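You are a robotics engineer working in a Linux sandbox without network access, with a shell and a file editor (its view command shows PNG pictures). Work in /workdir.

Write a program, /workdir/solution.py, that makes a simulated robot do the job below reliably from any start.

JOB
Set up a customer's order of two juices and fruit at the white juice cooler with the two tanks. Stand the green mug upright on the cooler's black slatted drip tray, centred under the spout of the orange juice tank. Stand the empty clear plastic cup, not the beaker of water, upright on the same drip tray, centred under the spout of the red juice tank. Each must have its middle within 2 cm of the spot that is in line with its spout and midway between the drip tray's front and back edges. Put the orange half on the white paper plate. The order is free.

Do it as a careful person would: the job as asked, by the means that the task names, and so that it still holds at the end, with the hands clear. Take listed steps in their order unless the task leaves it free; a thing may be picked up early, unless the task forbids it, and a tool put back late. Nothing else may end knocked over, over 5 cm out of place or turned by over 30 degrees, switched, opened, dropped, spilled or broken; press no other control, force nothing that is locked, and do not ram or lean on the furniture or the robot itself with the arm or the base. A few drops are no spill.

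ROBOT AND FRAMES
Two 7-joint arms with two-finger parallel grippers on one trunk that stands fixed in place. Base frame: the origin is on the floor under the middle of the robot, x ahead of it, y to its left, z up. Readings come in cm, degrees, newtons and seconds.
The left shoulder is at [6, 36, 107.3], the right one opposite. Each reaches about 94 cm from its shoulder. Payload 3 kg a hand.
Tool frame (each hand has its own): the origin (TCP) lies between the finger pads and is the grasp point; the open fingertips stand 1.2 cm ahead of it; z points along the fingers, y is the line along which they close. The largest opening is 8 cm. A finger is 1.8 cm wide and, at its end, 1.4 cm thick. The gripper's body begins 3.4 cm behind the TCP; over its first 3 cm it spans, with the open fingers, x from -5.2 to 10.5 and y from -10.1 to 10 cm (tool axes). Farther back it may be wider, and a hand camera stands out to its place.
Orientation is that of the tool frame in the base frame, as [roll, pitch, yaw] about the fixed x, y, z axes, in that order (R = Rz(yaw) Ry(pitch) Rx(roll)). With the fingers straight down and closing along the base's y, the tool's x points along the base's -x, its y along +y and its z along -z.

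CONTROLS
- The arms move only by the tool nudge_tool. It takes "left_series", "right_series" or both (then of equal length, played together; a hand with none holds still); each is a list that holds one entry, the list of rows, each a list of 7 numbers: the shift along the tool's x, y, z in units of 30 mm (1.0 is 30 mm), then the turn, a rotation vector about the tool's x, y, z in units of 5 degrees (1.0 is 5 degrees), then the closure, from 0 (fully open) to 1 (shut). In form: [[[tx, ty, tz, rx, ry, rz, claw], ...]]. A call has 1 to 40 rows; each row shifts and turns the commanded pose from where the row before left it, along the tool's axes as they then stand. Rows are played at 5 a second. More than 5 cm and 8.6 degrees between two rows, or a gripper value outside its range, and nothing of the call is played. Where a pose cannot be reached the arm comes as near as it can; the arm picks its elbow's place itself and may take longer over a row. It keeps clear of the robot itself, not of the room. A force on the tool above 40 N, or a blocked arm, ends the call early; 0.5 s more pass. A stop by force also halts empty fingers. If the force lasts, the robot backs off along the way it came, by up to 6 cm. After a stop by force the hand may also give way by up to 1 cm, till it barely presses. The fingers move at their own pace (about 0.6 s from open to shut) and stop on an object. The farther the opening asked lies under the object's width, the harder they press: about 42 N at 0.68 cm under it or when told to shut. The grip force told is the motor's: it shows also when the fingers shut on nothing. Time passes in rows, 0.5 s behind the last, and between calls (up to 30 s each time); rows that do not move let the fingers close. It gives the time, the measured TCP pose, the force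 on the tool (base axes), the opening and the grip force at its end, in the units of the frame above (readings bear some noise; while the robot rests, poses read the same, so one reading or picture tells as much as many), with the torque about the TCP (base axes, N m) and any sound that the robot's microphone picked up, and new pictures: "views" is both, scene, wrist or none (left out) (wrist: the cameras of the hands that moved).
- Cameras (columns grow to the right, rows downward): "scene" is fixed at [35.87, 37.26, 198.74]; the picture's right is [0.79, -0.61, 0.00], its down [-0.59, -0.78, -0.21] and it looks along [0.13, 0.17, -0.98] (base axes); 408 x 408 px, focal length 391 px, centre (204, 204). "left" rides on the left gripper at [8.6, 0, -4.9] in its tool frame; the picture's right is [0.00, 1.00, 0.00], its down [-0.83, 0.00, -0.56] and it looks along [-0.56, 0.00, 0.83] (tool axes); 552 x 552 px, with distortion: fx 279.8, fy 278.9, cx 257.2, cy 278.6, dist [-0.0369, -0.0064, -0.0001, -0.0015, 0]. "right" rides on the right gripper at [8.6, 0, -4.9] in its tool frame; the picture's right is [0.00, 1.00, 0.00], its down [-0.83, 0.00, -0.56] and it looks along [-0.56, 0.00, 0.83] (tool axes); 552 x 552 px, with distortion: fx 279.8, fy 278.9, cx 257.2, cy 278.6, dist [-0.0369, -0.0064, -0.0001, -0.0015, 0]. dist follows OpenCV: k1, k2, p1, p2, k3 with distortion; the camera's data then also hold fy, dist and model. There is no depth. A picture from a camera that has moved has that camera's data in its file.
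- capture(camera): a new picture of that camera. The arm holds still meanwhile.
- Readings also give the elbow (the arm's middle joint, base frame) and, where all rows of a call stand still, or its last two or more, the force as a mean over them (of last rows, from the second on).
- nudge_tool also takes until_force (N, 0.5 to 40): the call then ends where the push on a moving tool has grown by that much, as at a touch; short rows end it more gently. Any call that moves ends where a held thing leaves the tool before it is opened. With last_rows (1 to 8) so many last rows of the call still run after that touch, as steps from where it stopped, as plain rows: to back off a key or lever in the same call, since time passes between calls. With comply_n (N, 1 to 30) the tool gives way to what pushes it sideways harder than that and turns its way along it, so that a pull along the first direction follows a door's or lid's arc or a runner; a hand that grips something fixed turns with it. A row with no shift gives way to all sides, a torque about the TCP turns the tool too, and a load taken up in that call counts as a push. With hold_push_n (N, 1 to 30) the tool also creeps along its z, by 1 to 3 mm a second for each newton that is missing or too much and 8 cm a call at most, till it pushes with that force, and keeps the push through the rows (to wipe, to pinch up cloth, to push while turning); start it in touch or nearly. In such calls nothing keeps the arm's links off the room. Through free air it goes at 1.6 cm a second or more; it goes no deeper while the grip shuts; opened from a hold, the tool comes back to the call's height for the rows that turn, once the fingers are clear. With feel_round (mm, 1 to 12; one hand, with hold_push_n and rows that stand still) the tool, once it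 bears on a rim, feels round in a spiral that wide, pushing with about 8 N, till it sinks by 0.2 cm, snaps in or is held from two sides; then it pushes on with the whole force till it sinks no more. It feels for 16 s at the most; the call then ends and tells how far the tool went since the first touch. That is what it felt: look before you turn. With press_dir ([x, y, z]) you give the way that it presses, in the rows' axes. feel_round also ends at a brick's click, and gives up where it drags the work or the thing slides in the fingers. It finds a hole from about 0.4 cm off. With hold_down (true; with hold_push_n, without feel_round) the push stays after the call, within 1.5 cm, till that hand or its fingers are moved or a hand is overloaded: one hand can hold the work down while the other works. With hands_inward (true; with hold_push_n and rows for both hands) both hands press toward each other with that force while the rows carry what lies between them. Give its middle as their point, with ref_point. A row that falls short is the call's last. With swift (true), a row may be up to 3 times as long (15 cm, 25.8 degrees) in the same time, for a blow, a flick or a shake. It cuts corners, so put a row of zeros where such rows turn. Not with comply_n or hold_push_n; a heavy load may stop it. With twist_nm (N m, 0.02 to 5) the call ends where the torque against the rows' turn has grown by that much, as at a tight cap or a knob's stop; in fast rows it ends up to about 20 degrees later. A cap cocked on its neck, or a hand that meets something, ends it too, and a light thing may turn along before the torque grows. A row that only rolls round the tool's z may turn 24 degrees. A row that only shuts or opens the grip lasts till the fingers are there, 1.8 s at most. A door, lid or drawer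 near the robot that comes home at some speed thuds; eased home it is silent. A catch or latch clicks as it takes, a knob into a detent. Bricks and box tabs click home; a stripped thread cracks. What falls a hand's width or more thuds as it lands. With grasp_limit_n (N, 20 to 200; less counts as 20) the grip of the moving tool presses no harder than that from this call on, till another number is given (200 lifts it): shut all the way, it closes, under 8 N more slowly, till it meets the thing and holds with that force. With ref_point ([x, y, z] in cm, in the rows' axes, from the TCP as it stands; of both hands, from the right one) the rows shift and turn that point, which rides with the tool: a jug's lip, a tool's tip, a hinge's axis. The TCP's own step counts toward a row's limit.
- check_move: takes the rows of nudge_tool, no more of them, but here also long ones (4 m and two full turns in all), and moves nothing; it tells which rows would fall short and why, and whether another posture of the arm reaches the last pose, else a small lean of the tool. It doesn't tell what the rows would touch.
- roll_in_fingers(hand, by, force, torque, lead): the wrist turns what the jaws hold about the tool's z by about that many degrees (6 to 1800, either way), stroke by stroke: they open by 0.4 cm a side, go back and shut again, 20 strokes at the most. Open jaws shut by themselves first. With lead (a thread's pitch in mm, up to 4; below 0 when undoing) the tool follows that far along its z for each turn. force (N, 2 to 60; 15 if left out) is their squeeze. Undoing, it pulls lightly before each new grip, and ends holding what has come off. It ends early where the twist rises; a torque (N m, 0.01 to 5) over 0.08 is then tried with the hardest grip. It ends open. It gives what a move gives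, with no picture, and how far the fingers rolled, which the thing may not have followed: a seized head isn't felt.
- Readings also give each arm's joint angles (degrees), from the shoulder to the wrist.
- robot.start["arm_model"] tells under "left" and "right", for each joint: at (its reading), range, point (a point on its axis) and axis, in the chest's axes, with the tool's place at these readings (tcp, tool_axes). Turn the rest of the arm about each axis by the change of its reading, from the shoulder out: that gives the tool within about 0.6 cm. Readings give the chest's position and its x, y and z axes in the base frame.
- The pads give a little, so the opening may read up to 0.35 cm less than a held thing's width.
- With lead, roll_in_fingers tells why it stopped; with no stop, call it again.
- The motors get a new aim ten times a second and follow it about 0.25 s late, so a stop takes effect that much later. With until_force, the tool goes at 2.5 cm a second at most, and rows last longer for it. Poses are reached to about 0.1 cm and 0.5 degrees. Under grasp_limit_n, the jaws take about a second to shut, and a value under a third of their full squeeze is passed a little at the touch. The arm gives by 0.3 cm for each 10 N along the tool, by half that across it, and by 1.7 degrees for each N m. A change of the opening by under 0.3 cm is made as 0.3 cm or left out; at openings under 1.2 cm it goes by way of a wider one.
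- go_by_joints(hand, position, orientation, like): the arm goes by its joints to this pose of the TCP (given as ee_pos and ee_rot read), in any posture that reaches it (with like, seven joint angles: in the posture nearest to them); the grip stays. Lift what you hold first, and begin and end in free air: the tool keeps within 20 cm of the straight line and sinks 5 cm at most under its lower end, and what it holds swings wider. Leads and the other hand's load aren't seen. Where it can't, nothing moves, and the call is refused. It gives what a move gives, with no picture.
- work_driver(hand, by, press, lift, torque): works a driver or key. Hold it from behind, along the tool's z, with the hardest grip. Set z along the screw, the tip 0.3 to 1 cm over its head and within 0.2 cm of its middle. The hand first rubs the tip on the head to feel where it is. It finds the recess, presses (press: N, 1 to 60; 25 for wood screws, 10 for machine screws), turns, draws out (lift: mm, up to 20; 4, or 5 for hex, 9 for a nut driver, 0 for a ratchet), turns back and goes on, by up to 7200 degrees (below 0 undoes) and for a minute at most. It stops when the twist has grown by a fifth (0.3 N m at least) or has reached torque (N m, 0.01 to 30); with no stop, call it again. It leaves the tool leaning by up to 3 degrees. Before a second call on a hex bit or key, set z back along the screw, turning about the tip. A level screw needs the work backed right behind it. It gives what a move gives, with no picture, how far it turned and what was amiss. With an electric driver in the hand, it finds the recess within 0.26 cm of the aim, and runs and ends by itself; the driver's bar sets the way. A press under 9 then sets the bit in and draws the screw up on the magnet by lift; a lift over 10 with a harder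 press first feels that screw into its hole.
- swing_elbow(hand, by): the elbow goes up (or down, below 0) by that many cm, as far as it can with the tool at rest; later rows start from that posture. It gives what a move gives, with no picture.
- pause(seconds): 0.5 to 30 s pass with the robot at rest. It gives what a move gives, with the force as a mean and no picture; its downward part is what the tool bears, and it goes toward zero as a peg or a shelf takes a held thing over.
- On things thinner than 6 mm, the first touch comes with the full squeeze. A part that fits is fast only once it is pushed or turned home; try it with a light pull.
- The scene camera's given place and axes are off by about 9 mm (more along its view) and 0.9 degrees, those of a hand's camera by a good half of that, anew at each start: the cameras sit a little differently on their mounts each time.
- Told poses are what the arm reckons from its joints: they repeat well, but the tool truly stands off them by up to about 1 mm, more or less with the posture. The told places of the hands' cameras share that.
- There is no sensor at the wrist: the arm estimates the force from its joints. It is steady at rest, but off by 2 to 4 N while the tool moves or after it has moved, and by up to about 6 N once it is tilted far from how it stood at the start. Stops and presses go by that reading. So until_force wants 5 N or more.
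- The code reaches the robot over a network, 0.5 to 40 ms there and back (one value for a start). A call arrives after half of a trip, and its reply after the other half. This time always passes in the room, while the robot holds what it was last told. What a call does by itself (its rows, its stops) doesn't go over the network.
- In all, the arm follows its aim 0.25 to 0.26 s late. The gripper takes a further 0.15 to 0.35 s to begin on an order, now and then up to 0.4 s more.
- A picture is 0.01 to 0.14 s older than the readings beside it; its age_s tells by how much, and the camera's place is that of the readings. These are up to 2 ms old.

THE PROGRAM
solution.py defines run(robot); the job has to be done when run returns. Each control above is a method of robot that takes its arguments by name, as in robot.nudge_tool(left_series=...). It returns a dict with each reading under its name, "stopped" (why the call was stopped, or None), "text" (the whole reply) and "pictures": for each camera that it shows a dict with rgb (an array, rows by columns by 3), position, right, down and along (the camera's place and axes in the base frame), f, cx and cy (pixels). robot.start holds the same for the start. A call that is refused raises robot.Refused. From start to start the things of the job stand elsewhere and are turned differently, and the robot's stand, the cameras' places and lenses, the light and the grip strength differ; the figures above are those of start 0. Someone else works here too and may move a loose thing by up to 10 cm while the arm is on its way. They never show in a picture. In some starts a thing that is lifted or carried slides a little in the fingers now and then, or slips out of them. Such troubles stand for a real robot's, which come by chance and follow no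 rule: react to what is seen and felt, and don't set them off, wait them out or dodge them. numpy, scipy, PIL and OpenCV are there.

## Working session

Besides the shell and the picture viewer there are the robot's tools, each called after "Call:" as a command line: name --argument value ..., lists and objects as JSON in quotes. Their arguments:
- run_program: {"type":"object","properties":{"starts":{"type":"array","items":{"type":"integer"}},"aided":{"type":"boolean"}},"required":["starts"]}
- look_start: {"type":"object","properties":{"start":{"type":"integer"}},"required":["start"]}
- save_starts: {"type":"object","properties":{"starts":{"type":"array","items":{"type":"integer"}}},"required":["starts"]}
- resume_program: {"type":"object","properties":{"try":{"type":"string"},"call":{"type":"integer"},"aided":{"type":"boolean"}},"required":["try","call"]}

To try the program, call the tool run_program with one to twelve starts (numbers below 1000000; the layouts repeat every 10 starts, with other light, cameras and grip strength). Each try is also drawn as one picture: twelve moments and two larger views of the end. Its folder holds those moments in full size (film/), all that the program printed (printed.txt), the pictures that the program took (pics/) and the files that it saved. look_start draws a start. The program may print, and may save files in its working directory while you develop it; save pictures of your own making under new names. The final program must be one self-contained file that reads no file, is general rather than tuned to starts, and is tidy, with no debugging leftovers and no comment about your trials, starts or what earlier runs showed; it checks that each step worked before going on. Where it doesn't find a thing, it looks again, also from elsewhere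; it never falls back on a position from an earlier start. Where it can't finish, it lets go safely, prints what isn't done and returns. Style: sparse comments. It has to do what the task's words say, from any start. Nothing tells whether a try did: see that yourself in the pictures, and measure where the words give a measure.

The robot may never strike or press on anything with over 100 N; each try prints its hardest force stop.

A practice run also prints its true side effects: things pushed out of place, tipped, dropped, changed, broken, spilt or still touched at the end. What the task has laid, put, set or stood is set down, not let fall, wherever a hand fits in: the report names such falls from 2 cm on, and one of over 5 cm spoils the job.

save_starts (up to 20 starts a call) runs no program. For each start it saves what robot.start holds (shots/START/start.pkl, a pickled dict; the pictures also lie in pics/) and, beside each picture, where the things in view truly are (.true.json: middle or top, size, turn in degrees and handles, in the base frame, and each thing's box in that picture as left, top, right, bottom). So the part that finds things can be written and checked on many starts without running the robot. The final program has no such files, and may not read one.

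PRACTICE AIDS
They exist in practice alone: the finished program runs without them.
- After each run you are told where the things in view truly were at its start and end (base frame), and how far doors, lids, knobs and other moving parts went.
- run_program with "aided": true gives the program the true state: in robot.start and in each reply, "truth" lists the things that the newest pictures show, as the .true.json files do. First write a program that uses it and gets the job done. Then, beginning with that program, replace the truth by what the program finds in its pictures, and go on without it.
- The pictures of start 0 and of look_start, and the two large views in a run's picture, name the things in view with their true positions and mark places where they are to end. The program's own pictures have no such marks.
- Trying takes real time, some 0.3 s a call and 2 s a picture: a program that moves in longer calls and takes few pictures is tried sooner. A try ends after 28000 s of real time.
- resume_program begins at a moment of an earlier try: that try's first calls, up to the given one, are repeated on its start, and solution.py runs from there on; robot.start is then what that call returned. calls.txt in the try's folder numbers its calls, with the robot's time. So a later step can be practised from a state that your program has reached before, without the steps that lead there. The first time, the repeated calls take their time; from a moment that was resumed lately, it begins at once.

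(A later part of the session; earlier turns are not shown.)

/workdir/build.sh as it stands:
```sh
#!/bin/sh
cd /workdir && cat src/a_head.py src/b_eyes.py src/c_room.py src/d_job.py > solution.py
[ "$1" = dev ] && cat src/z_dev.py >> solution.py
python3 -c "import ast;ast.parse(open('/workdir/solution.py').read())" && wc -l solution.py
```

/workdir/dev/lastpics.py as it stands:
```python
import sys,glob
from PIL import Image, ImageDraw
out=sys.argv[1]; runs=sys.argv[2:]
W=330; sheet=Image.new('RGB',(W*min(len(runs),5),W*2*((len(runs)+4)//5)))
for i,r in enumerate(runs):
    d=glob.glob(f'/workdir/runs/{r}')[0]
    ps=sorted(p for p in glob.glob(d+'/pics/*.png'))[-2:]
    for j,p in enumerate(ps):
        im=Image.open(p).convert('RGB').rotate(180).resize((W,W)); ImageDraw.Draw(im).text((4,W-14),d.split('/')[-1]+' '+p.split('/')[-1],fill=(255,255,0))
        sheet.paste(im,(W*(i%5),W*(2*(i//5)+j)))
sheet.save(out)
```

```bash
cd /workdir; head -300 src/d_job.py
```

```text
# ---------------------------------------------------------------- choosing grips

Style = namedtuple("Style", "tilt cost side camera_on_top short", defaults=(0, False, 0.0))
WALL_STYLES = [Style(tilt, cost, side) for tilt, cost in ((30, 0), (22, 0.4), (38, 0.8), (46, 2.5)) for side in (1, -1)]
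DOME_STYLES = [Style(0, 0.0), Style(18, 0.3)]
DOME_STYLES += [Style(tilt, cost, camera_on_top=True) for tilt, cost in ((25, 0.6), (38, 0.9), (46, 1.3))]
DOME_STYLES += [Style(46, cost, camera_on_top=True, short=short) for short, cost in ((0.7, 3.5), (1.3, 6), (1.9, 9))]
PINCH_DEPTH = 1.6
PINCH_RADIUS = {"cup": 3.3, "mug": 3.5}
APPROACH_OPENING = {"cup": 3.6, "mug": 3.6, "orange": MAX_OPENING}
GRIP_FORCE = {"cup": 20, "mug": 200, "orange": 20}
JUST_ABOVE = 4.5 * UP
LIFTS = (2.4, 3.4, 6.0)


def grip_pose(thing, heading, style):
    """Vessels are pinched by their wall, the orange is taken across its base, at full stretch short of its middle."""
    if thing.name == "orange":
        tilt = np.radians(style.tilt)
        return Pose(thing.foot + (0.2 + 1.2 * np.cos(tilt) + 0.9 * np.sin(tilt)) * UP - style.short * toward(heading),
                    attitude(heading, style.tilt, camera_on_top=style.camera_on_top))
    wall = style.side * PINCH_RADIUS[thing.name] * toward(heading + 90.0)
    return Pose(thing.foot + wall + (thing.kind.height - PINCH_DEPTH) * UP,
                attitude(heading, style.tilt, -style.side * CUP_TAPER * (thing.name == "cup")))


def detours(start, end):
    """Lines from start to end with heights to carry at; short, low ones that stay over the counter come first."""
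    def cost(choice):
        line, lift = choice
        overhang = np.maximum(COUNTER_EDGE + 3 - line[:, 0], 0).sum()
        return np.linalg.norm(np.diff(line, axis=0), axis=1).sum() + 10 * overhang + 6 * lift

    middle, sideways = (start + end) / 2, toward(np.arange(0.0, 360, 90))[:, :2]
    lanes = end[0] - np.array([0, 3, 6, 10.5, 14.5])
    lines = []
    for lead in [[start], *([start, start + 4 * way] for way in sideways)]:
        bends = [[], *([middle + far * way] for far in (5, 10) for way in sideways)]
        bends += [[(lane, y), (lane, end[1])] for lane in lanes for y in (lead[-1][1], middle[1])]
        lines += [np.array([*lead, *bend, end]) for bend in bends]
    return sorted(itertools.product(lines, LIFTS), key=cost)


class Plan(namedtuple("Plan", "arm thing spot style heading last_heading")):
    @property
    def landed(self):
        """The thing at its spot. The mug's axis and the middle of its outline straddle the spot."""
        if self.thing.handle is None:
            return Thing(self.thing.name, self.spot)
        mug = Thing("mug", self.spot, self.thing.handle + self.last_heading - self.heading)
        return mug._replace(foot=self.spot - (mug.middle - mug.foot) / 2)

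    @property
    def lowered(self):
        """The held thing as it would stand straight under the hand."""
        foot = self.arm.pose.out(self.pick.into(self.thing.foot))
        foot[2] = ground_at(foot)
        return self.thing._replace(foot=foot)

    @property
    def grip(self):
        return self.thing.name, self.arm, self.style.side, self.style.camera_on_top, self.heading

    @property
    def ending(self):
        return self.thing.name, self.arm, self.style.side, self.style.camera_on_top, self.last_heading

    @property
    def pick(self):
        return grip_pose(self.thing, self.heading, self.style)

    @property
    def place(self):
        return grip_pose(self.landed, self.last_heading, self.style)

    @property
    def hover(self):
        pick = self.pick
        if self.thing.name == "orange":
            return pick.moved(3 * UP - 10 * pick.R[:, 2])
        if self.thing.foot[2] > TRAY_Z - 1:
            return pick.moved(7.5 * UP - 6 * toward(self.heading))
        return pick.moved(11 * UP - 2 * toward(self.heading))

    @property
    def descent(self):
        return [self.pick.moved(JUST_ABOVE), self.pick]

    @property
    def leaving(self):
        return [self.place, self.place.moved(JUST_ABOVE), self.place.moved(JUST_ABOVE + (-8, 0, 2))]

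    @property
    def opening(self):
        return APPROACH_OPENING[self.thing.name]

    def carry_along(self, line, lift):
        """The hand's poses for a load that follows the line `lift` over what lies under it; None if it isn't clear."""
        room, name, foot = self.arm.job.room, self.thing.name, self.thing.foot
        marks = np.r_[0, np.cumsum(np.linalg.norm(np.diff(line, axis=0), axis=1))] + 1e-6 * np.arange(len(line))
        gone = np.linspace(0, marks[-1], 2 + int(marks[-1] / 1.5))
        turn = (self.last_heading - self.heading) / marks[-1]
        xs, ys = (np.interp(gone, marks, column) for column in line.T)
        frames = [Pose(np.array([x, y, 0]), about_z(turn * far)) for x, y, far in zip(xs, ys, gone)]
        load = placed(frames, self.thing.points() - foot)
        ground = (ground_at(load, 2.0) - load[..., 2]).max(axis=1)
        ground[[0, -1]] = np.maximum(ground[[0, -1]], (foot[2], self.spot[2]))
        heights = (ground - 2 * np.abs(gone - gone[:, None])).max(axis=1) + lift

        def enough(gaps):
            return (gaps > np.minimum(1.0, np.minimum(gaps[0] + gone / 4, gaps[-1] + gone[::-1] / 4) - 0.15)).all()

        sag = 0.0 if name == "orange" else 1.2
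        if not enough(room.distance(load + (heights - sag)[:, None, None] * UP, [name]).min(axis=1)):
            return None
        way = [frame.at(z=z).then(self.pick.moved(-foot)) for frame, z in zip(frames, heights)]
        gaps = room.hand_gaps(way, HELD_WIDTH[name][1] - 0.8, [name])
        return way if gaps.min() > 0.3 and enough(gaps) and min(map(self.arm.ease, way)) > 0 else None

    def carry(self):
        choices = detours(self.thing.foot[:2], self.landed.foot[:2])
        return next(filter(None, itertools.starmap(self.carry_along, choices)), None)

    def aloft(self, pose):
        """Whether the load is well above anything that it could stand on, with the hand at this pose."""
        foot = pose.out(self.pick.into(self.thing.foot))
        return foot[2] > ground_at(foot, -2.5) + 3.7


def scored_plans(arm, thing, spot):
    """Grips that can take the thing and set it down at the spot, as (cost, plan)."""
    room, skip = arm.job.room, [thing.name]
    headings = np.arange(-90.0, 91, 7.5 if thing.name == "orange" or room.slack else 15)
    for style in DOME_STYLES if thing.name == "orange" else WALL_STYLES:
        at_spot = {}
        for heading in headings:
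            plan = Plan(arm, thing, spot, style, heading, heading)
            if thing.handle is not None and angle_between(thing.handle, heading + 90 * style.side) < 60:
                continue
            ease = min(arm.ease(plan.pick), arm.ease(plan.hover))
            gap = ease > 0 and room.hand_gaps([plan.hover, *plan.descent], plan.opening, skip).min()
            if gap < 0.3:
                continue
            for last_heading in headings[np.abs(headings - heading) <= 60]:
                plan = plan._replace(last_heading=last_heading)
                if last_heading not in at_spot:
                    gaps = room.hand_gaps([plan.place, plan.place.moved(JUST_ABOVE)], plan.opening, skip + ["plate"])
                    at_spot[last_heading] = arm.ease(plan.place), gaps.min()
                last_ease, last_gap = at_spot[last_heading]
                if last_ease > 0 and last_gap > 0.5:
                    last_gap = min(last_gap, room.distance(plan.landed.points() + 3 * UP, skip + ["plate"]).min())
                if last_ease > 0 and last_gap > 0.5:
                    roomy = 2 * np.log(min(gap, 4.0) * min(last_gap, 2.0))
                    easy = np.log((min(ease, 8) + 0.3) * (min(last_ease, 8) + 0.3))
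                    yield style.cost + 0.006 * (abs(last_heading - heading) + abs(last_heading)) - roomy - easy, plan


Righting = namedtuple("Righting", "arm kind opening lying way_in turning place")


def righting_grips():
    """In the mug's frame, pinches of its wall and a grip across its body: cost, kind, opening, entry and grip."""
    for wall, side, tilt in itertools.product(range(90, 271, 15), (1, -1), (-40, -20, 0, 20, 35, 46)):
        grip = grip_pose(Thing("mug", np.zeros(3)), wall - 90 * side, Style(tilt, 0, side))
        yield abs(tilt) / 30, (wall // 45, side), APPROACH_OPENING["mug"], grip.moved(1.5 * UP - 3 * grip.R[:, 2]), grip
    for slant in (0.0, -15.0, 15.0, -28.0, 28.0):
        grip = Pose(6.8 * UP - 0.35 * toward(slant), attitude(slant, 90, camera_on_top=True))
        yield 2 + abs(slant) / 15, slant, MAX_OPENING, grip.moved(-3.5 * grip.R[:, 2]), grip


def scored_rightings(arm, fallen):
    """Ways to take the fallen mug and turn it upright, as (cost, righting)."""
    room, mug, lying, lift = arm.job.room, Thing("mug", np.zeros(3)), tipped(*fallen), 1.8 * UP

    def least_gap(poses):
        return room.hand_gaps(poses, opening, ["mug"]).min() if min(map(arm.ease, poses)) > 0 else 0.0

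    courses = []
    for change in lattice((0, 4), (0, 5, 10), (0, -40, 40, -80, 80), [-fallen[3]]).reshape(-1, 4):
        frames = [tipped(*(fallen + part * change)).moved(min(4 * part, 1) * lift) for part in np.linspace(0, 1, 10)]
        if frames[-1].p[0] > COUNTER_EDGE + 4 and room.distance(placed(frames[4:], mug.points()), ["mug"]).min() > 0.3:
            cramped = max(HANDLE_REACH - room.distance(frames[-1].p[None] + UP, ["mug"])[0], 0)
            courses.append((np.abs(change[:3]) @ (0.1, 0.1, 0.01) + cramped, frames))
    for grip_cost, kind, opening, entry, grip in righting_grips():
        entry, pick = lying.then(entry), lying.then(grip)
        way_in = [entry.moved(4 * UP - 4 * pick.R[:, 2]), entry, pick]
        gap_in = least_gap(way_in)
        for cost, frames in courses if gap_in > 0.3 else ():
            turning = [frame.then(grip) for frame in frames[1:]]
            place = turning[-1].moved(-lift)
            gap = min(gap_in, least_gap([*turning[::2], place]), 3.0)
            if gap > 0.3:
                cost += grip_cost - 2 * np.log(gap) - np.log(min(8, arm.ease(pick), arm.ease(place)) + 0.3)
                yield cost, Righting(arm, kind, opening, lying, way_in, turning, place)


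def viewpoint(target, heading, tilt, distance):
    """A pose from which the hand's camera has the target clear of the fingers."""
    axes, slant = attitude(heading, tilt), np.radians(tilt + 23)
    camera = target + distance * (np.cos(slant) * UP - np.sin(slant) * toward(heading))
    return Pose(camera - axes @ CAMERA_AT, axes)


# ---------------------------------------------------------------- the job

ORDER = {"cup": "red", "mug": "orange", "orange": None}
SURVEYS = ([(6, 34, -15), (28, 50, 20), (14, 68, 0), (28, 62, -30)],
           [(4, 34, -50), (4, 44, 30), (0, 0, 0), (38, 58, 0), (8, 88, 15)])
TOLERANCE = {"cup": 1.2, "mug": 1.55, "orange": 4.0}


class Job:
    def __init__(self, robot):
        self.robot = robot
        self.state = robot.start
        self.site = Pose(np.zeros(3), np.eye(3))
        self.room = Room()
        self.things = self.room.things
        self.grips, self.setbacks, self.rightings = [], [], []
        self.given_up = set()
        self.arms = [Arm(self, hand) for hand in HANDS]

    def look(self, target, heading, tilts, distance):
        """Takes a hand's camera to about this view of the target; None if neither gets there."""
        options = []
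        for arm, turn, tilt, scale in itertools.product(self.arms, (0, -15, 15, -30, 30, -45, 45), tilts, (1, 0.85)):
            pose = viewpoint(np.array(target, float), heading + turn, tilt, distance * scale)
            ease = arm.ease(pose)
            if ease > 1 and self.room.hand_gaps([pose], arm.reading("width"))[0] > 3:
                cost = abs(turn) / 15 + tilts.index(tilt) + 5 * (1 - scale) + 1.5 * arm.parked - 0.3 * min(ease, 10)
                options.append((cost, arm, pose))
        for _, arm, pose in sorted(options, key=lambda option: option[0])[:24]:
            arm.other.park()
            way = arm.route(pose)
            if way:
                arm.go(way, within=3.0)
                return arm.view()
        return None

    def shift_frame(self, frame, views):
        self.site = self.site.then(frame)
        for view in views:
            view.camera = frame.relative(view.camera)

    def find_cooler(self):
        """Takes up the cooler's frame, and gives the hand cameras' views that it took on the way."""
        pictures = self.robot.start["pictures"]
        for turn in (35.0, -70.0, None):
            views = [arm.view(pictures.get(arm.hand)) for arm in self.arms]
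            scene = pictures.get("scene") or self.robot.capture(camera="scene")["pictures"]["scene"]
            rough = find_tray([View(scene, self.site), *views])
            if rough or turn is None:
                break
            pictures = {}
            for arm in self.arms:
                arm.move([Pose(arm.pose.p + (-7, 0, 3), about_z(turn) @ arm.pose.R)], step=4.0)
        if rough:
            self.shift_frame(rough, views)
            for heading, distance in ((0, 38), (15, 46), (-15, 46)):
                front = self.look((2, 0, 96), heading, (30, 20, 40), distance)
                found = front and fit_cooler(front)
                if found:
                    frame, self.room.spouts = found
                    self.shift_frame(frame, [*views, front])
                    return [*views, front]
        raise Trouble("the juice cooler was not found")

    def survey(self, earlier=()):
        """Looks over the counter for the things that are not known, and for what else stands there."""
        views = []
        for stations in SURVEYS:
            views += filter(None, [self.look((x, y, COUNTER_Z), turn, (0, 15, 30), 45) for x, y, turn in stations])
            grids = [COUNTER_GRID] if earlier and stations is SURVEYS[0] else [COUNTER_GRID, TRAY_GRID]
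            for name in ("plate", "orange", "mug", "cup"):
                found = name not in self.things and search([*earlier, *views], name, self.room.others(name), grids)
                if found:
                    self.things[name] = found
            if all(name in self.things for name in ("plate", *ORDER)):
                break
        if earlier:
            self.room.note_glasses(views)
        for view in views:
            self.room.carve(view)

    def update(self, name, view, reach=12.0):
        """Notes where the view shows the thing, and tells by how much that differs; None if it doesn't show."""
        known = self.things[name]
        seen = view and pinpoint(view, known, reach, self.room.others(name))
        if not seen:
            return None
        self.things[name] = seen
        return np.linalg.norm(seen.foot - known.foot)

    def look_for(self, name, may_lean=False):
        """Finds a thing anew: near where it should be, or else anywhere. A leaning mug can pass for an upright one."""
        if name in self.given_up:
            return
        views, seen = [], False
```

```bash
cd /workdir; tail -n +301 src/d_job.py
```

```text
        for heading, distance in ((0, 28), (25, 40), (-25, 40)) if name in self.things else ():
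            foot = self.things[name].foot
            view = self.look(foot + 3 * UP, heading, (30, 20, 40) if foot[2] > TRAY_Z - 1 else (10, 25, 0), distance)
            seen |= self.update(name, view) is not None and not self.things[name].guessed
            if seen and not may_lean:
                return
            views += [view] if view else []
        fallen = fallen_mug(views, foot) if name == "mug" and views else None
        if fallen is not None:
            self.recover_mug(fallen)
        elif not seen:
            self.things.pop(name, None)
            self.survey()

    def recover_mug(self, fallen):
        self.things["mug"] = Thing("mug", np.r_[fallen[:2], ground_at(fallen)], fallen[2], guessed=True)
        righting, way = self.choose_righting(fallen)
        if righting:
            print("Standing the fallen mug up.")
            self.stand_up(righting, way)
            self.look_for("mug")
        else:
            print("The mug has fallen over and could not be stood up.")
            self.given_up.add("mug")

    def choose_righting(self, fallen):
        """The best righting that an arm can follow from its rest and the way to it, or None for both."""
        for arm in self.arms:
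            arm.park()
        choices = [(cost + 2 * self.rightings.count(righting.kind), righting) for arm in self.arms
                   for cost, righting in (scored_rightings(arm, fallen) if len(self.rightings) < 4 else ())]
        for _, righting in sorted(choices, key=lambda choice: choice[0])[:30]:
            arm, rest = righting.arm, [*righting.way_in, *righting.turning, righting.place.moved(JUST_ABOVE)]
            for way in arm.clear_ways(rest[0], righting.opening):
                if arm.room_along(way + rest) > 1.5 * FOREARM_ROOM and arm.can_follow(way + rest):
                    return righting, way
        return None, None

    def stand_up(self, righting, way):
        arm, lying, (_, entry, pick) = righting.arm, righting.lying, righting.way_in
        self.rightings.append(righting.kind)
        arm.set_opening(righting.opening)
        arm.go(way)
        closer = fallen_mug([arm.view()], lying.p)
        if closer is not None and np.linalg.norm(tipped(*closer).p - lying.p) < 2.0:
            entry, pick = (tipped(*closer).then(lying.relative(pose)) for pose in (entry, pick))
        for aside in np.outer((0, 0.3, -0.3), pick.R[:, 1]):
            arm.move([entry.moved(aside), pick.moved(aside)], step=0.5, until_force=14)
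            if arm.arrived(pick.moved(aside), 0.7):
                arm.set_opening(0.0, grasp_limit_n=GRIP_FORCE["mug"])
                break
        if arm.claw == 1 and arm.reading("width") > HELD_WIDTH["mug"][0]:
            arm.travel(righting.turning, 1.5, until_force=20)
            self.lower(arm, arm.pose.at(z=righting.place.p[2]))
        arm.set_opening(righting.opening)
        way_out = arm.pose.then(pick.relative(entry))
        arm.move([way_out, way_out.moved(2 * UP)], step=1.0)

    def spot_for(self, name):
        if name == "orange":
            return self.things["plate"].foot + PLATE_FLOOR * UP
        return np.array([0.0, self.room.spouts[ORDER[name]], TRAY_Z])

    def knows(self, name):
        return name in self.things.keys() - self.given_up and (name != "orange" or "plate" in self.things)

    def miss(self, name):
        """How far the thing stands from its spot."""
        if not self.knows(name):
            return np.inf
        thing, spot = self.things[name], self.spot_for(name)
        return max(np.linalg.norm(point - spot) for point in (thing.foot, thing.middle))

    def served(self, name):
        return self.miss(name) < TOLERANCE[name]

    def choose(self, name, afresh=True):
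        """The best plan that an arm can follow from where it is, and the way to its hover pose."""
        order = itertools.count()
        queue = [(cost + self.grips.count(plan.grip) + 3 * self.setbacks.count(plan.ending), next(order), plan, [], [])
                 for arm in self.arms for cost, plan in scored_plans(arm, self.things[name], self.spot_for(name))]
        heapq.heapify(queue)
        tried = []
        while queue:
            cost, _, plan, way, rest = heapq.heappop(queue)
            arm = plan.arm
            if way:
                arm.other.park()
                if arm.can_follow(way + rest):
                    return plan, way
            elif tried.count(plan.grip) < 3 and len(tried) < 60:
                tried.append(plan.grip)
                carry = plan.carry()
                for way in arm.clear_ways(plan.hover, plan.opening) if carry else ():
                    rest = [*plan.descent, *carry[:-1:1 + len(carry) // 16], carry[-1], *plan.leaving]
                    gap = min(arm.room_along(way + rest), AMPLE_ROOM)
                    if gap > 1.5 * FOREARM_ROOM:
                        heapq.heappush(queue, (cost + 3 * np.log(AMPLE_ROOM / gap), next(order), plan, way, rest))
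                    if gap == AMPLE_ROOM:
                        break
        if all(arm.parked for arm in self.arms) or not afresh:
            raise Blocked(f"there is no clear way to move the {name}")
        for arm in self.arms:
            arm.park()
        return self.choose(name, afresh=False)

    def approach(self, name):
        """Brings a hand just above the thing, and gives a plan that fits where it is now; None if it needn't move."""
        doubted = False
        for _ in range(6):
            plan, way = self.choose(name)
            arm = plan.arm
            arm.set_opening(plan.opening)
            arm.go(way)
            moved = self.update(name, arm.view())
            if moved is None:
                raise Trouble(f"the {name} is not where it was")
            if self.things[name].guessed:
                raise Trouble("the mug's handle does not show")
            if self.served(name):
                return None
            plan = plan._replace(thing=self.things[name])
            if moved > 1.0 or not plan.carry():
                doubted = False
                continue
            self.grips.append(plan.grip)
            arm.go(plan.descent[:1], step=1.0, until_force=9)
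            seen = pinpoint(arm.view(), plan.thing, 2.0, ())
            if doubted or seen and np.linalg.norm(seen.foot - plan.thing.foot) < 1.3:
                return plan
            doubted = True
            arm.go([plan.hover])
        raise Trouble(f"the {name} does not stay put")

    def pick_up(self, plan):
        arm, name = plan.arm, plan.thing.name
        stopped = arm.move([plan.pick], step=0.5, until_force=8)
        if not arm.arrived(plan.pick, 0.5 if stopped else 0.9):
            self.let_go(plan)
            raise Trouble(f"the fingers did not get down to the {name}")
        arm.set_opening(0.0, grasp_limit_n=GRIP_FORCE[name])
        if not arm.holds(name):
            self.let_go(plan)
            raise Trouble(f"the grip missed the {name}")

    def let_go(self, plan):
        plan.arm.set_opening(plan.opening)
        plan.arm.move([plan.arm.pose.moved(JUST_ABOVE)], step=1.0)

    def carry(self, plan, way):
        """Follows the way with the load, and feels its way wherever that is close over the counter or the tray."""
        arm, name, gripped = plan.arm, plan.thing.name, plan.arm.reading("width")
        stopped = arm.move(way[:1], 1.0)
        for aloft, poses in itertools.groupby(way[1:], plan.aloft):
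            if not stopped and arm.holds(name) and arm.reading("width") < 0.75 * gripped and not plan.aloft(arm.pose):
                self.set_down(plan)
                raise Trouble(f"the {name} is sliding out of the fingers")
            stopped = stopped or arm.travel(list(poses), 2.0, **({} if aloft else {"until_force": 10}))
        if not arm.holds(name) or "left the tool" in (stopped or ""):
            self.things[name] = plan.lowered
            arm.move([arm.pose.moved(2 * UP)], step=1.0)
            self.let_go(plan)
            raise Trouble(f"the {name} slipped out of the fingers")
        if stopped or not arm.arrived(way[-1], 1.0):
            self.take_back(plan, way)
            raise Trouble(f"the {name} could not be carried through ({stopped or 'out of reach'})")

    def take_back(self, plan, way):
        """Takes the load back along the way it came and sets it down."""
        self.setbacks.append(plan.ending)
        passed = np.argmin([np.linalg.norm(pose.p - plan.arm.pose.p) for pose in way])
        plan.arm.travel(way[max(passed - 1, 0)::-1], 1.5)
        self.set_down(plan)

    def set_down(self, plan):
        thing = self.things[plan.thing.name] = plan.lowered
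        self.lower(plan.arm, plan.arm.pose.at(z=plan.pick.p[2] - plan.thing.foot[2] + thing.foot[2]))
        self.let_go(plan)

    def follow_plate(self, plan, way):
        """With the orange over its spot: goes after the plate if that has been moved meanwhile."""
        for _ in range(3):
            view = plan.arm.view()
            view.free *= view.beside(plan.arm.pose.out(plan.pick.into(plan.thing.points())), 4)
            if (self.update("plate", view) or 0.0) < 2.0:
                break
            onward = plan._replace(thing=plan.landed, spot=self.spot_for("orange"), heading=plan.last_heading)
            further = onward.carry()
            if not further or plan.arm.room_along([*further, onward.place]) < 1.5 * FOREARM_ROOM:
                break
            plan, way = onward, further
            self.carry(plan, way)
        return plan, way

    @staticmethod
    def lower(arm, pose):
        """Lowers the load until it bears on something, and tells how far above the pose that is."""
        for _ in range(4):
            before = arm.pose.p[2]
            stopped = arm.travel([pose.moved(-0.7 * UP)], 0.25, until_force=5)
            if not stopped or "blocked" in stopped or not pose.p[2] + 0.4 < arm.pose.p[2] < before - 0.3:
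                break
        return arm.pose.p[2] - pose.p[2]

    def transfer(self, name):
        plan = self.approach(name)
        if not plan:
            return
        way = plan.carry()
        self.pick_up(plan)
        self.carry(plan, way)
        if name == "orange":
            plan, way = self.follow_plate(plan, way)
        if self.lower(plan.arm, plan.place) > 2.0:
            self.take_back(plan, way)
            raise Trouble(f"the {name} could not be lowered to its spot")
        self.let_go(plan)
        self.things[name] = plan.landed
        if self.update(name, plan.arm.view(), 5.0) is None:
            raise Trouble(f"the {name} does not show where it was put")

    def serve(self, name):
        if any(thing.guessed for thing in self.things.values()):
            self.look_for("mug")
        for attempt in range(4):
            if not self.knows(name) or self.served(name):
                return
            try:
                self.transfer(name)
            except Blocked as trouble:
                print(f"Putting off the {name}: {trouble}.")
                self.look_for(name, may_lean=name == "mug")
                self.room.slack = min(self.room.slack + 0.5, 1.5)
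                return
            except Trouble as trouble:
                print(f"Looking again: {trouble}.")
                self.look_for(name, may_lean=name == "mug" and attempt > 0)

    def confirm(self, names, tilts):
        """Checks in one view that these things still are where they were seen last."""
        feet = [self.things[name].foot for name in names if name in self.things]
        view = feet and self.look(np.mean(feet, axis=0) + 3 * UP, 0, tilts, 32)
        for name in names:
            seen = view and name in self.things and pinpoint(view, self.things[name], 3.0, ())
            if not seen or seen.guessed or np.linalg.norm(seen.foot - self.things[name].foot) > 1.0:
                self.look_for(name)

    def work(self):
        self.survey(self.find_cooler())
        for _ in range(5):
            try:
                for name in ORDER:
                    self.serve(name)
                self.confirm(("plate", "orange"), (10, 25, 0))
                self.confirm(("mug", "cup"), (30, 20, 40))
            except Trouble as trouble:
                print(f"Starting over: {trouble}.")
                continue
            if all(map(self.served, ORDER.keys() - self.given_up)):
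                break

    def finish(self):
        for arm in self.arms if self.room.spouts else ():
            try:
                arm.park()
            except Trouble as trouble:
                print(f"Could not draw back: {trouble}.")
        for name, juice in ORDER.items():
            place = f"under the {juice} juice's spout" if juice else "on the plate"
            done = self.miss(name) < max(TOLERANCE[name], 2.0)
            print(f"Done: the {name} is {place}." if done else f"Not done: the {name} is not {place}.")


def run(robot):
    job = Job(robot)
    try:
        job.work()
    except Trouble as trouble:
        print(f"Giving up: {trouble}.")
    job.finish()
```

```bash
cd /workdir; cp -r src src_v7; ./build.sh; python3 -m pyflakes solution.py 2>&1 | head; grep -n "open(\|pickle\|json\|truth" solution.py; cp solution.py final_v7.py
```

```text
1596 solution.py
python3.13: No module named pyflakes
```

Call:
run_program --starts '[240,241,242,243,244,245,246,247,248,249]'

```text
start 240: the program ran to its end; ended at 161 s after 87 calls; force stops 0; side effects: none; picture: runs/047_start240/film.png
truly, at the start (base frame, cm): mug middle [53.8, 70.5, 84.7], turned -45.0 degrees; left juice cooler drip tray top [62.6, 45.6, 84.2], turned -45.0 degrees; clear drink cup middle [52.2, 55.2, 84.8], turned 37.0 degrees; right juice cooler drip tray top [76.7, 31.5, 84.2], turned -45.0 degrees; orange half middle [40.9, 103.0, 81.7], turned -91.0 degrees; paper plate middle [25.7, 87.3, 80.9], turned -85.0 degrees; left juice cooler paddle middle [65.4, 48.5, 103.6], turned to -0.0 degrees (shut 0.0, open 22.0); right juice cooler paddle middle [79.6, 34.3, 103.6], turned to -0.0 degrees (shut 0.0, open 22.0)
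truly, at the end (base frame, cm): mug middle [63.3, 45.5, 88.9], turned -28.0 degrees; left juice cooler drip tray top [62.6, 45.6, 84.2], turned -45.0 degrees; clear drink cup middle [76.7, 31.6, 89.0], turned 54.0 degrees; right juice cooler drip tray top [76.7, 31.5, 84.2], turned -45.0 degrees; left juice cooler paddle middle [65.4, 48.5, 103.6], turned to -0.0 degrees (shut 0.0, open 22.0)
truly, parts that move: left juice cooler paddle turns from 0 (shut) to 22 (open) degrees: -0 at the start, -0 to -0 on the way, -0 at the end; right juice cooler paddle turns from 0 (shut) to 22 (open) degrees: -0 at the start, -0 to -0 on the way, -0 at the end; kettle lid turns from 0 (shut) to 82 (open) degrees: -0 at the start, -0 to -0 on the way, -0 at the end; kettle switch turns from 0 (shut) to 14 (open) degrees: 0 at the start, 0 to 0 on the way, 0 at the end; bun steamer power switch turns from -24 (shut) to 24 (open) degrees: -24 at the start, -24 to -24 on the way, -24 at the end; bun steamer door turns from 0 (shut) to 110 (open) degrees: 0 at the start, 0 to 0 on the way, 0 at the end
Done: the cup is under the red juice's spout.
Done: the mug is under the orange juice's spout.
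Done: the orange is on the plate.

start 241: the program ran to its end; ended at 210 s after 108 calls; force stops 0; side effects: none; picture: runs/047_start241/film.png
truly, at the start (base frame, cm): mug middle [57.0, 23.4, 84.7], turned -90.0 degrees; left juice cooler drip tray top [61.5, -22.0, 84.2], turned -90.0 degrees; clear drink cup middle [59.1, -0.7, 84.8], turned -81.0 degrees; right juice cooler drip tray top [61.5, -42.0, 84.2], turned -90.0 degrees; orange half middle [91.9, 34.5, 81.7], turned -134.0 degrees; paper plate middle [79.9, 15.7, 80.9], turned -12.0 degrees; left juice cooler paddle middle [65.6, -22.0, 103.6], turned to -0.0 degrees (shut 0.0, open 22.0); right juice cooler paddle middle [65.6, -42.0, 103.6], turned to -0.0 degrees (shut 0.0, open 22.0); teaspoon middle [86.0, -2.0, 80.7], turned -180.0 degrees
truly, at the end (base frame, cm): mug middle [61.5, -22.7, 88.9], turned -88.0 degrees; left juice cooler drip tray top [61.5, -22.0, 84.2], turned -90.0 degrees; clear drink cup middle [61.4, -42.0, 89.0], turned -110.0 degrees; right juice cooler drip tray top [61.5, -42.0, 84.2], turned -90.0 degrees; orange half middle [79.8, 15.5, 82.1], turned -141.0 degrees; paper plate middle [79.9, 15.7, 80.9], turned -12.0 degrees; right juice cooler paddle middle [65.6, -42.0, 103.6], turned to -0.0 degrees (shut 0.0, open 22.0)
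truly, parts that move: left juice cooler paddle turns from 0 (shut) to 22 (open) degrees: -0 at the start, -0 to -0 on the way, -0 at the end; right juice cooler paddle turns from 0 (shut) to 22 (open) degrees: -0 at the start, -0 to -0 on the way, -0 at the end; kettle switch turns from 0 (shut) to 14 (open) degrees: 0 at the start, 0 to 0 on the way, 0 at the end; kettle lid turns from 0 (shut) to 82 (open) degrees: -0 at the start, -0 to -0 on the way, -0 at the end; bun steamer power switch turns from -24 (shut) to 24 (open) degrees: -24 at the start, -24 to -24 on the way, -24 at the end; bun steamer door turns from 0 (shut) to 110 (open) degrees: 0 at the start, 0 to 0 on the way, 0 at the end
Done: the cup is under the red juice's spout.
Done: the mug is under the orange juice's spout.
Done: the orange is on the plate.

start 242: the program ran to its end; ended at 183 s after 104 calls; force stops 0; side effects: none; picture: runs/047_start242/film.png
truly, at the start (base frame, cm): mug middle [49.1, 71.9, 84.7], turned -45.0 degrees; left juice cooler drip tray top [62.6, 45.6, 84.2], turned -45.0 degrees; clear drink cup middle [49.5, 52.2, 84.8], turned 43.0 degrees; right juice cooler drip tray top [76.7, 31.5, 84.2], turned -45.0 degrees; orange half middle [42.3, 103.5, 81.7], turned 167.0 degrees; paper plate middle [18.5, 94.9, 80.9], turned 88.0 degrees; left juice cooler paddle middle [65.4, 48.5, 103.6], turned to -0.0 degrees (shut 0.0, open 22.0); teaspoon middle [65.8, 77.1, 80.7], turned -135.0 degrees; right juice cooler paddle middle [79.6, 34.3, 103.6], turned to -0.0 degrees (shut 0.0, open 22.0)
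truly, at the end (base frame, cm): mug middle [63.1, 45.4, 88.9], turned -33.0 degrees; left juice cooler drip tray top [62.6, 45.6, 84.2], turned -45.0 degrees; clear drink cup middle [76.6, 31.5, 89.0], turned 92.0 degrees; right juice cooler drip tray top [76.7, 31.5, 84.2], turned -45.0 degrees; left juice cooler paddle middle [65.4, 48.5, 103.6], turned to -0.0 degrees (shut 0.0, open 22.0)
truly, parts that move: left juice cooler paddle turns from 0 (shut) to 22 (open) degrees: -0 at the start, -0 to -0 on the way, -0 at the end; right juice cooler paddle turns from 0 (shut) to 22 (open) degrees: -0 at the start, -0 to -0 on the way, -0 at the end; kettle lid turns from 0 (shut) to 82 (open) degrees: -0 at the start, -0 to -0 on the way, -0 at the end; kettle switch turns from 0 (shut) to 14 (open) degrees: 0 at the start, 0 to 0 on the way, 0 at the end; bun steamer power switch turns from -24 (shut) to 24 (open) degrees: -24 at the start, -24 to -24 on the way, -24 at the end; bun steamer door turns from 0 (shut) to 110 (open) degrees: 0 at the start, 0 to 0 on the way, 0 at the end; fourth cardboard box front flap turns from -90 (shut) to 60 (open) degrees: 6 at the start, 6 to 6 on the way, 6 at the end; fourth cardboard box right flap turns from -90 (shut) to 60 (open) degrees: 5 at the start, 5 to 5 on the way, 5 at the end
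Done: the cup is under the red juice's spout.
Done: the mug is under the orange juice's spout.
Done: the orange is on the plate.

start 243: the program ran to its end; ended at 218 s after 114 calls; force stops 0; side effects: none; picture: runs/047_start243/film.png
truly, at the start (base frame, cm): mug middle [83.6, 3.3, 84.7], turned -90.0 degrees; left juice cooler drip tray top [71.5, -17.0, 84.2], turned -90.0 degrees; clear drink cup middle [68.0, 12.1, 84.8], turned 11.0 degrees; right juice cooler drip tray top [71.5, -37.0, 84.2], turned -90.0 degrees; orange half middle [90.2, 16.2, 81.7], turned -12.0 degrees; paper plate middle [75.4, 43.8, 80.9], turned 73.0 degrees; left juice cooler paddle middle [75.6, -17.0, 103.6], turned to -0.0 degrees (shut 0.0, open 22.0); right juice cooler paddle middle [75.6, -37.0, 103.6], turned to -0.0 degrees (shut 0.0, open 22.0)
truly, at the end (base frame, cm): mug middle [71.7, -17.4, 88.9], turned -88.0 degrees; left juice cooler drip tray top [71.5, -17.0, 84.2], turned -90.0 degrees; clear drink cup middle [71.6, -36.8, 89.0], turned 13.0 degrees; right juice cooler drip tray top [71.5, -37.0, 84.2], turned -90.0 degrees; orange half middle [75.5, 43.8, 82.1], turned -12.0 degrees; paper plate middle [75.4, 43.8, 80.9], turned 73.0 degrees
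truly, parts that move: left juice cooler paddle turns from 0 (shut) to 22 (open) degrees: -0 at the start, -0 to -0 on the way, -0 at the end; right juice cooler paddle turns from 0 (shut) to 22 (open) degrees: -0 at the start, -0 to -0 on the way, -0 at the end; kettle switch turns from 0 (shut) to 14 (open) degrees: 0 at the start, 0 to 0 on the way, 0 at the end; kettle lid turns from 0 (shut) to 82 (open) degrees: -0 at the start, -0 to -0 on the way, -0 at the end; bun steamer power switch turns from -24 (shut) to 24 (open) degrees: -24 at the start, -24 to -24 on the way, -24 at the end; bun steamer door turns from 0 (shut) to 110 (open) degrees: 0 at the start, 0 to 0 on the way, 0 at the end
Done: the cup is under the red juice's spout.
Done: the mug is under the orange juice's spout.
Done: the orange is on the plate.

start 244: the program ran to its end; ended at 306 s after 156 calls; force stops 0; side effects: none; picture: runs/047_start244/film.png
truly, at the start (base frame, cm): mug middle [67.5, -11.2, 84.7], turned -90.0 degrees; left juice cooler drip tray top [56.5, -27.0, 84.2], turned -90.0 degrees; clear drink cup middle [55.7, -10.6, 84.8], turned 88.0 degrees; right juice cooler drip tray top [56.5, -47.0, 84.2], turned -90.0 degrees; orange half middle [89.1, 18.7, 81.7], turned -17.0 degrees; paper plate middle [60.5, 14.3, 80.9], turned 173.0 degrees; left juice cooler paddle middle [60.5, -27.0, 103.6], turned to -0.0 degrees (shut 0.0, open 22.0); kettle lid middle [97.1, 3.5, 101.5], turned to -0.0 degrees (shut 0.0, open 82.0); kettle switch middle [87.3, -1.7, 83.8], turned to 0.0 degrees (shut 0.0, open 14.0); teaspoon middle [81.0, -7.0, 80.7], turned -180.0 degrees; kettle middle [97.0, 0.7, 91.4], turned -90.0 degrees; water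 beaker middle [100.0, 32.0, 86.0], turned -90.0 degrees; kettle base middle [97.0, 3.8, 81.1], turned -90.0 degrees
truly, at the end (base frame, cm): mug middle [56.9, -27.8, 88.9], turned -60.0 degrees; left juice cooler drip tray top [56.5, -27.0, 84.2], turned -90.0 degrees; clear drink cup middle [55.6, -46.9, 89.0], turned 83.0 degrees; right juice cooler drip tray top [56.5, -47.0, 84.2], turned -90.0 degrees; orange half middle [60.0, 14.4, 82.1], turned -17.0 degrees; paper plate middle [60.5, 14.3, 80.9], turned 173.0 degrees; right juice cooler paddle middle [60.5, -47.0, 103.6], turned to -0.0 degrees (shut 0.0, open 22.0)
truly, parts that move: left juice cooler paddle turns from 0 (shut) to 22 (open) degrees: -0 at the start, -0 to -0 on the way, -0 at the end; kettle lid turns from 0 (shut) to 82 (open) degrees: -0 at the start, -0 to -0 on the way, -0 at the end; kettle switch turns from 0 (shut) to 14 (open) degrees: 0 at the start, 0 to 0 on the way, 0 at the end; bun steamer door turns from 0 (shut) to 110 (open) degrees: 0 at the start, 0 to 0 on the way, 0 at the end; right juice cooler paddle turns from 0 (shut) to 22 (open) degrees: -0 at the start, -0 to -0 on the way, -0 at the end; bun steamer power switch turns from -24 (shut) to 24 (open) degrees: -24 at the start, -24 to -24 on the way, -24 at the end
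Looking again: the cup could not be lowered to its spot.
Looking again: the cup could not be lowered to its spot.
Done: the cup is under the red juice's spout.
Done: the mug is under the orange juice's spout.
Done: the orange is on the plate.

start 245: the program ran to its end; ended at 221 s after 131 calls; force stops 0; side effects: none; picture: runs/047_start245/film.png
truly, at the start (base frame, cm): mug middle [59.8, 13.0, 84.7], turned -90.0 degrees; left juice cooler drip tray top [56.5, -17.0, 84.2], turned -90.0 degrees; clear drink cup middle [55.4, -2.0, 84.8], turned -103.0 degrees; right juice cooler drip tray top [56.5, -37.0, 84.2], turned -90.0 degrees; orange half middle [94.7, 28.6, 81.7], turned 113.0 degrees; paper plate middle [64.3, 47.7, 80.9], turned 129.0 degrees; left juice cooler paddle middle [60.6, -17.0, 103.6], turned to -0.0 degrees (shut 0.0, open 22.0); right juice cooler paddle middle [60.6, -37.0, 103.6], turned to -0.0 degrees (shut 0.0, open 22.0); teaspoon middle [81.0, 3.0, 80.7], turned -180.0 degrees; kettle switch middle [87.3, 8.3, 83.8], turned to 0.0 degrees (shut 0.0, open 14.0); kettle lid middle [97.0, 13.5, 101.5], turned to -0.0 degrees (shut 0.0, open 82.0)
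truly, at the end (base frame, cm): mug middle [56.8, -17.5, 88.9], turned -76.0 degrees; left juice cooler drip tray top [56.5, -17.0, 84.2], turned -90.0 degrees; clear drink cup middle [56.4, -37.1, 89.0], turned -71.0 degrees; right juice cooler drip tray top [56.5, -37.0, 84.2], turned -90.0 degrees; orange half middle [63.6, 48.1, 82.1], turned 112.0 degrees; paper plate middle [64.3, 47.7, 80.9], turned 129.0 degrees; right juice cooler paddle middle [60.6, -37.0, 103.6], turned to -0.0 degrees (shut 0.0, open 22.0)
truly, parts that move: left juice cooler paddle turns from 0 (shut) to 22 (open) degrees: -0 at the start, -0 to -0 on the way, -0 at the end; right juice cooler paddle turns from 0 (shut) to 22 (open) degrees: -0 at the start, -0 to -0 on the way, -0 at the end; kettle switch turns from 0 (shut) to 14 (open) degrees: 0 at the start, 0 to 0 on the way, 0 at the end; kettle lid turns from 0 (shut) to 82 (open) degrees: -0 at the start, -0 to -0 on the way, -0 at the end; bun steamer power switch turns from -24 (shut) to 24 (open) degrees: -24 at the start, -24 to -24 on the way, -24 at the end; bun steamer door turns from 0 (shut) to 110 (open) degrees: 0 at the start, 0 to 0 on the way, 0 at the end
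Done: the cup is under the red juice's spout.
Done: the mug is under the orange juice's spout.
Done: the orange is on the plate.

start 246: the program ran to its end; ended at 258 s after 142 calls; force stops 0; side effects: none; picture: runs/047_start246/film.png
truly, at the start (base frame, cm): mug middle [67.9, 17.1, 84.7], turned -90.0 degrees; left juice cooler drip tray top [56.5, -17.0, 84.2], turned -90.0 degrees; clear drink cup middle [64.8, 1.2, 84.8], turned -176.0 degrees; right juice cooler drip tray top [56.5, -37.0, 84.2], turned -90.0 degrees; orange half middle [83.4, 29.0, 81.7], turned -15.0 degrees; paper plate middle [60.9, 39.5, 80.9], turned 104.0 degrees; left juice cooler paddle middle [60.6, -17.0, 103.6], turned to -0.0 degrees (shut 0.0, open 22.0); right juice cooler paddle middle [60.6, -37.0, 103.6], turned to -0.0 degrees (shut 0.0, open 22.0); teaspoon middle [81.0, 3.0, 80.7], turned -180.0 degrees
truly, at the end (base frame, cm): mug middle [57.1, -17.5, 88.9], turned -66.0 degrees; left juice cooler drip tray top [56.5, -17.0, 84.2], turned -90.0 degrees; clear drink cup middle [56.6, -37.1, 89.0], turned 154.0 degrees; right juice cooler drip tray top [56.5, -37.0, 84.2], turned -90.0 degrees; orange half middle [60.9, 39.5, 82.1], turned -10.0 degrees; paper plate middle [60.9, 39.5, 80.9], turned 104.0 degrees; right juice cooler paddle middle [60.6, -37.0, 103.6], turned to -0.0 degrees (shut 0.0, open 22.0)
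truly, parts that move: left juice cooler paddle turns from 0 (shut) to 22 (open) degrees: -0 at the start, -0 to -0 on the way, -0 at the end; right juice cooler paddle turns from 0 (shut) to 22 (open) degrees: -0 at the start, -0 to -0 on the way, -0 at the end; kettle switch turns from 0 (shut) to 14 (open) degrees: 0 at the start, 0 to 0 on the way, 0 at the end; kettle lid turns from 0 (shut) to 82 (open) degrees: -0 at the start, -0 to -0 on the way, -0 at the end; bun steamer power switch turns from -24 (shut) to 24 (open) degrees: -24 at the start, -24 to -24 on the way, -24 at the end; bun steamer door turns from 0 (shut) to 110 (open) degrees: 0 at the start, 0 to 0 on the way, 0 at the end
Looking again: the cup is not where it was.
Done: the cup is under the red juice's spout.
Done: the mug is under the orange juice's spout.
Done: the orange is on the plate.

start 247: the program ran to its end; ended at 226 s after 131 calls; force stops 0; side effects: none; picture: runs/047_start247/film.png
truly, at the start (base frame, cm): mug middle [42.1, 6.4, 84.7], turned -90.0 degrees; left juice cooler drip tray top [46.5, -27.0, 84.2], turned -90.0 degrees; clear drink cup middle [45.8, -11.7, 84.8], turned 173.0 degrees; right juice cooler drip tray top [46.5, -47.0, 84.2], turned -90.0 degrees; orange half middle [73.3, 24.0, 81.7], turned 27.0 degrees; paper plate middle [57.7, 41.7, 80.9], turned 98.0 degrees; left juice cooler paddle middle [50.6, -27.0, 103.6], turned to -0.0 degrees (shut 0.0, open 22.0); right juice cooler paddle middle [50.6, -47.0, 103.6], turned to -0.0 degrees (shut 0.0, open 22.0); kettle lid middle [87.1, 3.5, 101.5], turned to -0.0 degrees (shut 0.0, open 82.0); kettle switch middle [77.3, -1.7, 83.8], turned to 0.0 degrees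 (shut 0.0, open 14.0); kettle middle [87.0, 0.7, 91.4], turned -90.0 degrees; teaspoon middle [71.0, -7.0, 80.7], turned -180.0 degrees
truly, at the end (base frame, cm): mug middle [47.3, -27.3, 88.9], turned -61.0 degrees; left juice cooler drip tray top [46.5, -27.0, 84.2], turned -90.0 degrees; clear drink cup middle [46.7, -47.0, 89.0], turned 173.0 degrees; right juice cooler drip tray top [46.5, -47.0, 84.2], turned -90.0 degrees; orange half middle [57.7, 42.0, 82.1], turned 27.0 degrees; paper plate middle [57.7, 41.7, 80.9], turned 98.0 degrees; right juice cooler paddle middle [50.6, -47.0, 103.6], turned to -0.0 degrees (shut 0.0, open 22.0); sponge middle [48.0, 65.0, 81.6]; bun steamer door middle [69.9, 69.3, 94.9], turned to 0.0 degrees (shut 0.0, open 110.0)
truly, parts that move: left juice cooler paddle turns from 0 (shut) to 22 (open) degrees: -0 at the start, -0 to -0 on the way, -0 at the end; right juice cooler paddle turns from 0 (shut) to 22 (open) degrees: -0 at the start, -0 to -0 on the way, -0 at the end; kettle lid turns from 0 (shut) to 82 (open) degrees: -0 at the start, -0 to -0 on the way, -0 at the end; kettle switch turns from 0 (shut) to 14 (open) degrees: 0 at the start, 0 to 0 on the way, 0 at the end; bun steamer door turns from 0 (shut) to 110 (open) degrees: 0 at the start, 0 to 0 on the way, 0 at the end; bun steamer power switch turns from -24 (shut) to 24 (open) degrees: -24 at the start, -24 to -24 on the way, -24 at the end
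Done: the cup is under the red juice's spout.
Done: the mug is under the orange juice's spout.
Done: the orange is on the plate.

start 248: the program ran to its end; ended at 186 s after 98 calls; force stops 0; side effects: none; picture: runs/047_start248/film.png
truly, at the start (base frame, cm): mug middle [83.7, 14.3, 84.7], turned -90.0 degrees; left juice cooler drip tray top [71.5, -12.0, 84.2], turned -90.0 degrees; clear drink cup middle [73.4, 14.9, 84.8], turned -84.0 degrees; right juice cooler drip tray top [71.5, -32.0, 84.2], turned -90.0 degrees; orange half middle [70.1, 31.4, 81.7], turned 32.0 degrees; paper plate middle [76.1, 51.9, 80.9], turned -48.0 degrees; left juice cooler paddle middle [75.5, -12.0, 103.6], turned to -0.0 degrees (shut 0.0, open 22.0); right juice cooler paddle middle [75.5, -32.0, 103.6], turned to -0.0 degrees (shut 0.0, open 22.0)
truly, at the end (base frame, cm): mug middle [72.0, -12.5, 88.9], turned -89.0 degrees; left juice cooler drip tray top [71.5, -12.0, 84.2], turned -90.0 degrees; clear drink cup middle [72.3, -32.2, 89.0], turned -101.0 degrees; right juice cooler drip tray top [71.5, -32.0, 84.2], turned -90.0 degrees; orange half middle [75.9, 52.0, 82.1], turned 31.0 degrees; paper plate middle [76.1, 51.9, 80.9], turned -48.0 degrees
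truly, parts that move: left juice cooler paddle turns from 0 (shut) to 22 (open) degrees: -0 at the start, -0 to -0 on the way, -0 at the end; right juice cooler paddle turns from 0 (shut) to 22 (open) degrees: -0 at the start, -0 to -0 on the way, -0 at the end; kettle switch turns from 0 (shut) to 14 (open) degrees: 0 at the start, 0 to 0 on the way, 0 at the end; kettle lid turns from 0 (shut) to 82 (open) degrees: -0 at the start, -0 to -0 on the way, -0 at the end; bun steamer power switch turns from -24 (shut) to 24 (open) degrees: -24 at the start, -24 to -24 on the way, -24 at the end; bun steamer door turns from 0 (shut) to 110 (open) degrees: 0 at the start, 0 to 0 on the way, 0 at the end
Done: the cup is under the red juice's spout.
Done: the mug is under the orange juice's spout.
Done: the orange is on the plate.

start 249: the program ran to its end; ended at 239 s after 135 calls; force stops 0; side effects: none; picture: runs/047_start249/film.png
truly, at the start (base frame, cm): mug middle [68.8, 29.1, 84.7], turned -90.0 degrees; left juice cooler drip tray top [66.5, -12.0, 84.2], turned -90.0 degrees; clear drink cup middle [68.7, 3.1, 84.8], turned 11.0 degrees; right juice cooler drip tray top [66.5, -32.0, 84.2], turned -90.0 degrees; orange half middle [90.5, 45.5, 81.7], turned -124.0 degrees; paper plate middle [75.1, 48.6, 80.9], turned -88.0 degrees; left juice cooler paddle middle [70.6, -12.0, 103.6], turned to -0.0 degrees (shut 0.0, open 22.0); right juice cooler paddle middle [70.6, -32.0, 103.6], turned to -0.0 degrees (shut 0.0, open 22.0)
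truly, at the end (base frame, cm): mug middle [66.9, -12.3, 88.9], turned -59.0 degrees; left juice cooler drip tray top [66.5, -12.0, 84.2], turned -90.0 degrees; clear drink cup middle [66.6, -32.0, 89.0], turned 28.0 degrees; right juice cooler drip tray top [66.5, -32.0, 84.2], turned -90.0 degrees; orange half middle [75.3, 48.8, 82.1], turned -121.0 degrees; paper plate middle [75.1, 48.6, 80.9], turned -88.0 degrees
truly, parts that move: left juice cooler paddle turns from 0 (shut) to 22 (open) degrees: -0 at the start, -0 to -0 on the way, -0 at the end; right juice cooler paddle turns from 0 (shut) to 22 (open) degrees: -0 at the start, -0 to -0 on the way, -0 at the end; kettle lid turns from 0 (shut) to 82 (open) degrees: -0 at the start, -0 to -0 on the way, -0 at the end; kettle switch turns from 0 (shut) to 14 (open) degrees: 0 at the start, 0 to 0 on the way, 0 at the end; bun steamer power switch turns from -24 (shut) to 24 (open) degrees: -24 at the start, -24 to -24 on the way, -24 at the end; bun steamer door turns from 0 (shut) to 110 (open) degrees: 0 at the start, 0 to 0 on the way, 0 at the end
Done: the cup is under the red juice's spout.
Done: the mug is under the orange juice's spout.
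Done: the orange is on the plate.
```

```bash
cd /workdir; python3 dev/lastpics.py /tmp/last.png 047_start240 047_start242; cat runs/047_start244/calls.txt | cut -c1-220 | sed -n 20,110p
```

```text
20 25.0 s go_by_joints
21 26.2 s go_by_joints
22 26.3 s check_move
23 29.0 s nudge_tool
24 30.5 s nudge_tool
25 30.5 s capture
26 30.7 s check_move
27 33.2 s nudge_tool
28 33.2 s capture
29 43.5 s check_move
30 47.2 s nudge_tool
31 47.3 s capture
32 48.9 s check_move
33 52.5 s nudge_tool
34 54.8 s nudge_tool
35 54.9 s check_move
36 56.4 s nudge_tool
37 59.0 s nudge_tool
38 61.2 s nudge_tool
39 61.2 s capture
40 64.5 s nudge_tool
41 64.5 s capture
42 67.1 s nudge_tool
43 70.0 s nudge_tool
44 71.2 s nudge_tool
45 72.4 s nudge_tool
46 74.2 s nudge_tool
47 77.0 s nudge_tool
48 79.9 s nudge_tool
49 82.8 s nudge_tool
50 85.7 s nudge_tool
51 88.0 s nudge_tool
52 93.1 s nudge_tool
53 95.0 s nudge_tool
54 98.0 s nudge_tool
55 99.8 s nudge_tool
56 101.3 s nudge_tool
57 101.4 s check_move
58 103.0 s nudge_tool
59 103.0 s capture
60 104.5 s check_move
61 105.7 s nudge_tool
62 108.2 s nudge_tool
63 108.2 s capture
64 111.7 s nudge_tool
65 111.7 s capture
66 114.5 s nudge_tool
67 117.9 s nudge_tool
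68 119.0 s nudge_tool
69 120.4 s nudge_tool
70 122.1 s nudge_tool
71 125.7 s nudge_tool
72 129.4 s nudge_tool
73 131.1 s nudge_tool
74 137.2 s nudge_tool
75 143.1 s nudge_tool
76 146.1 s nudge_tool
77 147.6 s nudge_tool
78 149.1 s nudge_tool
79 149.2 s check_move
80 151.6 s nudge_tool
81 152.3 s nudge_tool
82 152.3 s capture
83 153.7 s check_move
84 154.8 s nudge_tool
85 156.2 s nudge_tool
86 156.2 s capture
87 159.5 s nudge_tool
88 159.6 s capture
89 161.9 s nudge_tool
90 165.1 s nudge_tool
91 166.2 s nudge_tool
92 168.1 s nudge_tool
93 179.2 s nudge_tool
94 180.3 s nudge_tool
95 185.3 s nudge_tool
96 186.8 s nudge_tool
97 188.4 s nudge_tool
98 188.4 s capture
99 190.0 s check_move
100 193.4 s nudge_tool
101 194.9 s go_by_joints
102 197.0 s go_by_joints
103 197.1 s check_move
104 198.6 s nudge_tool
105 200.8 s nudge_tool
106 202.8 s nudge_tool
107 205.5 s nudge_tool
108 205.5 s capture
109 209.2 s nudge_tool
110 209.3 s capture
```

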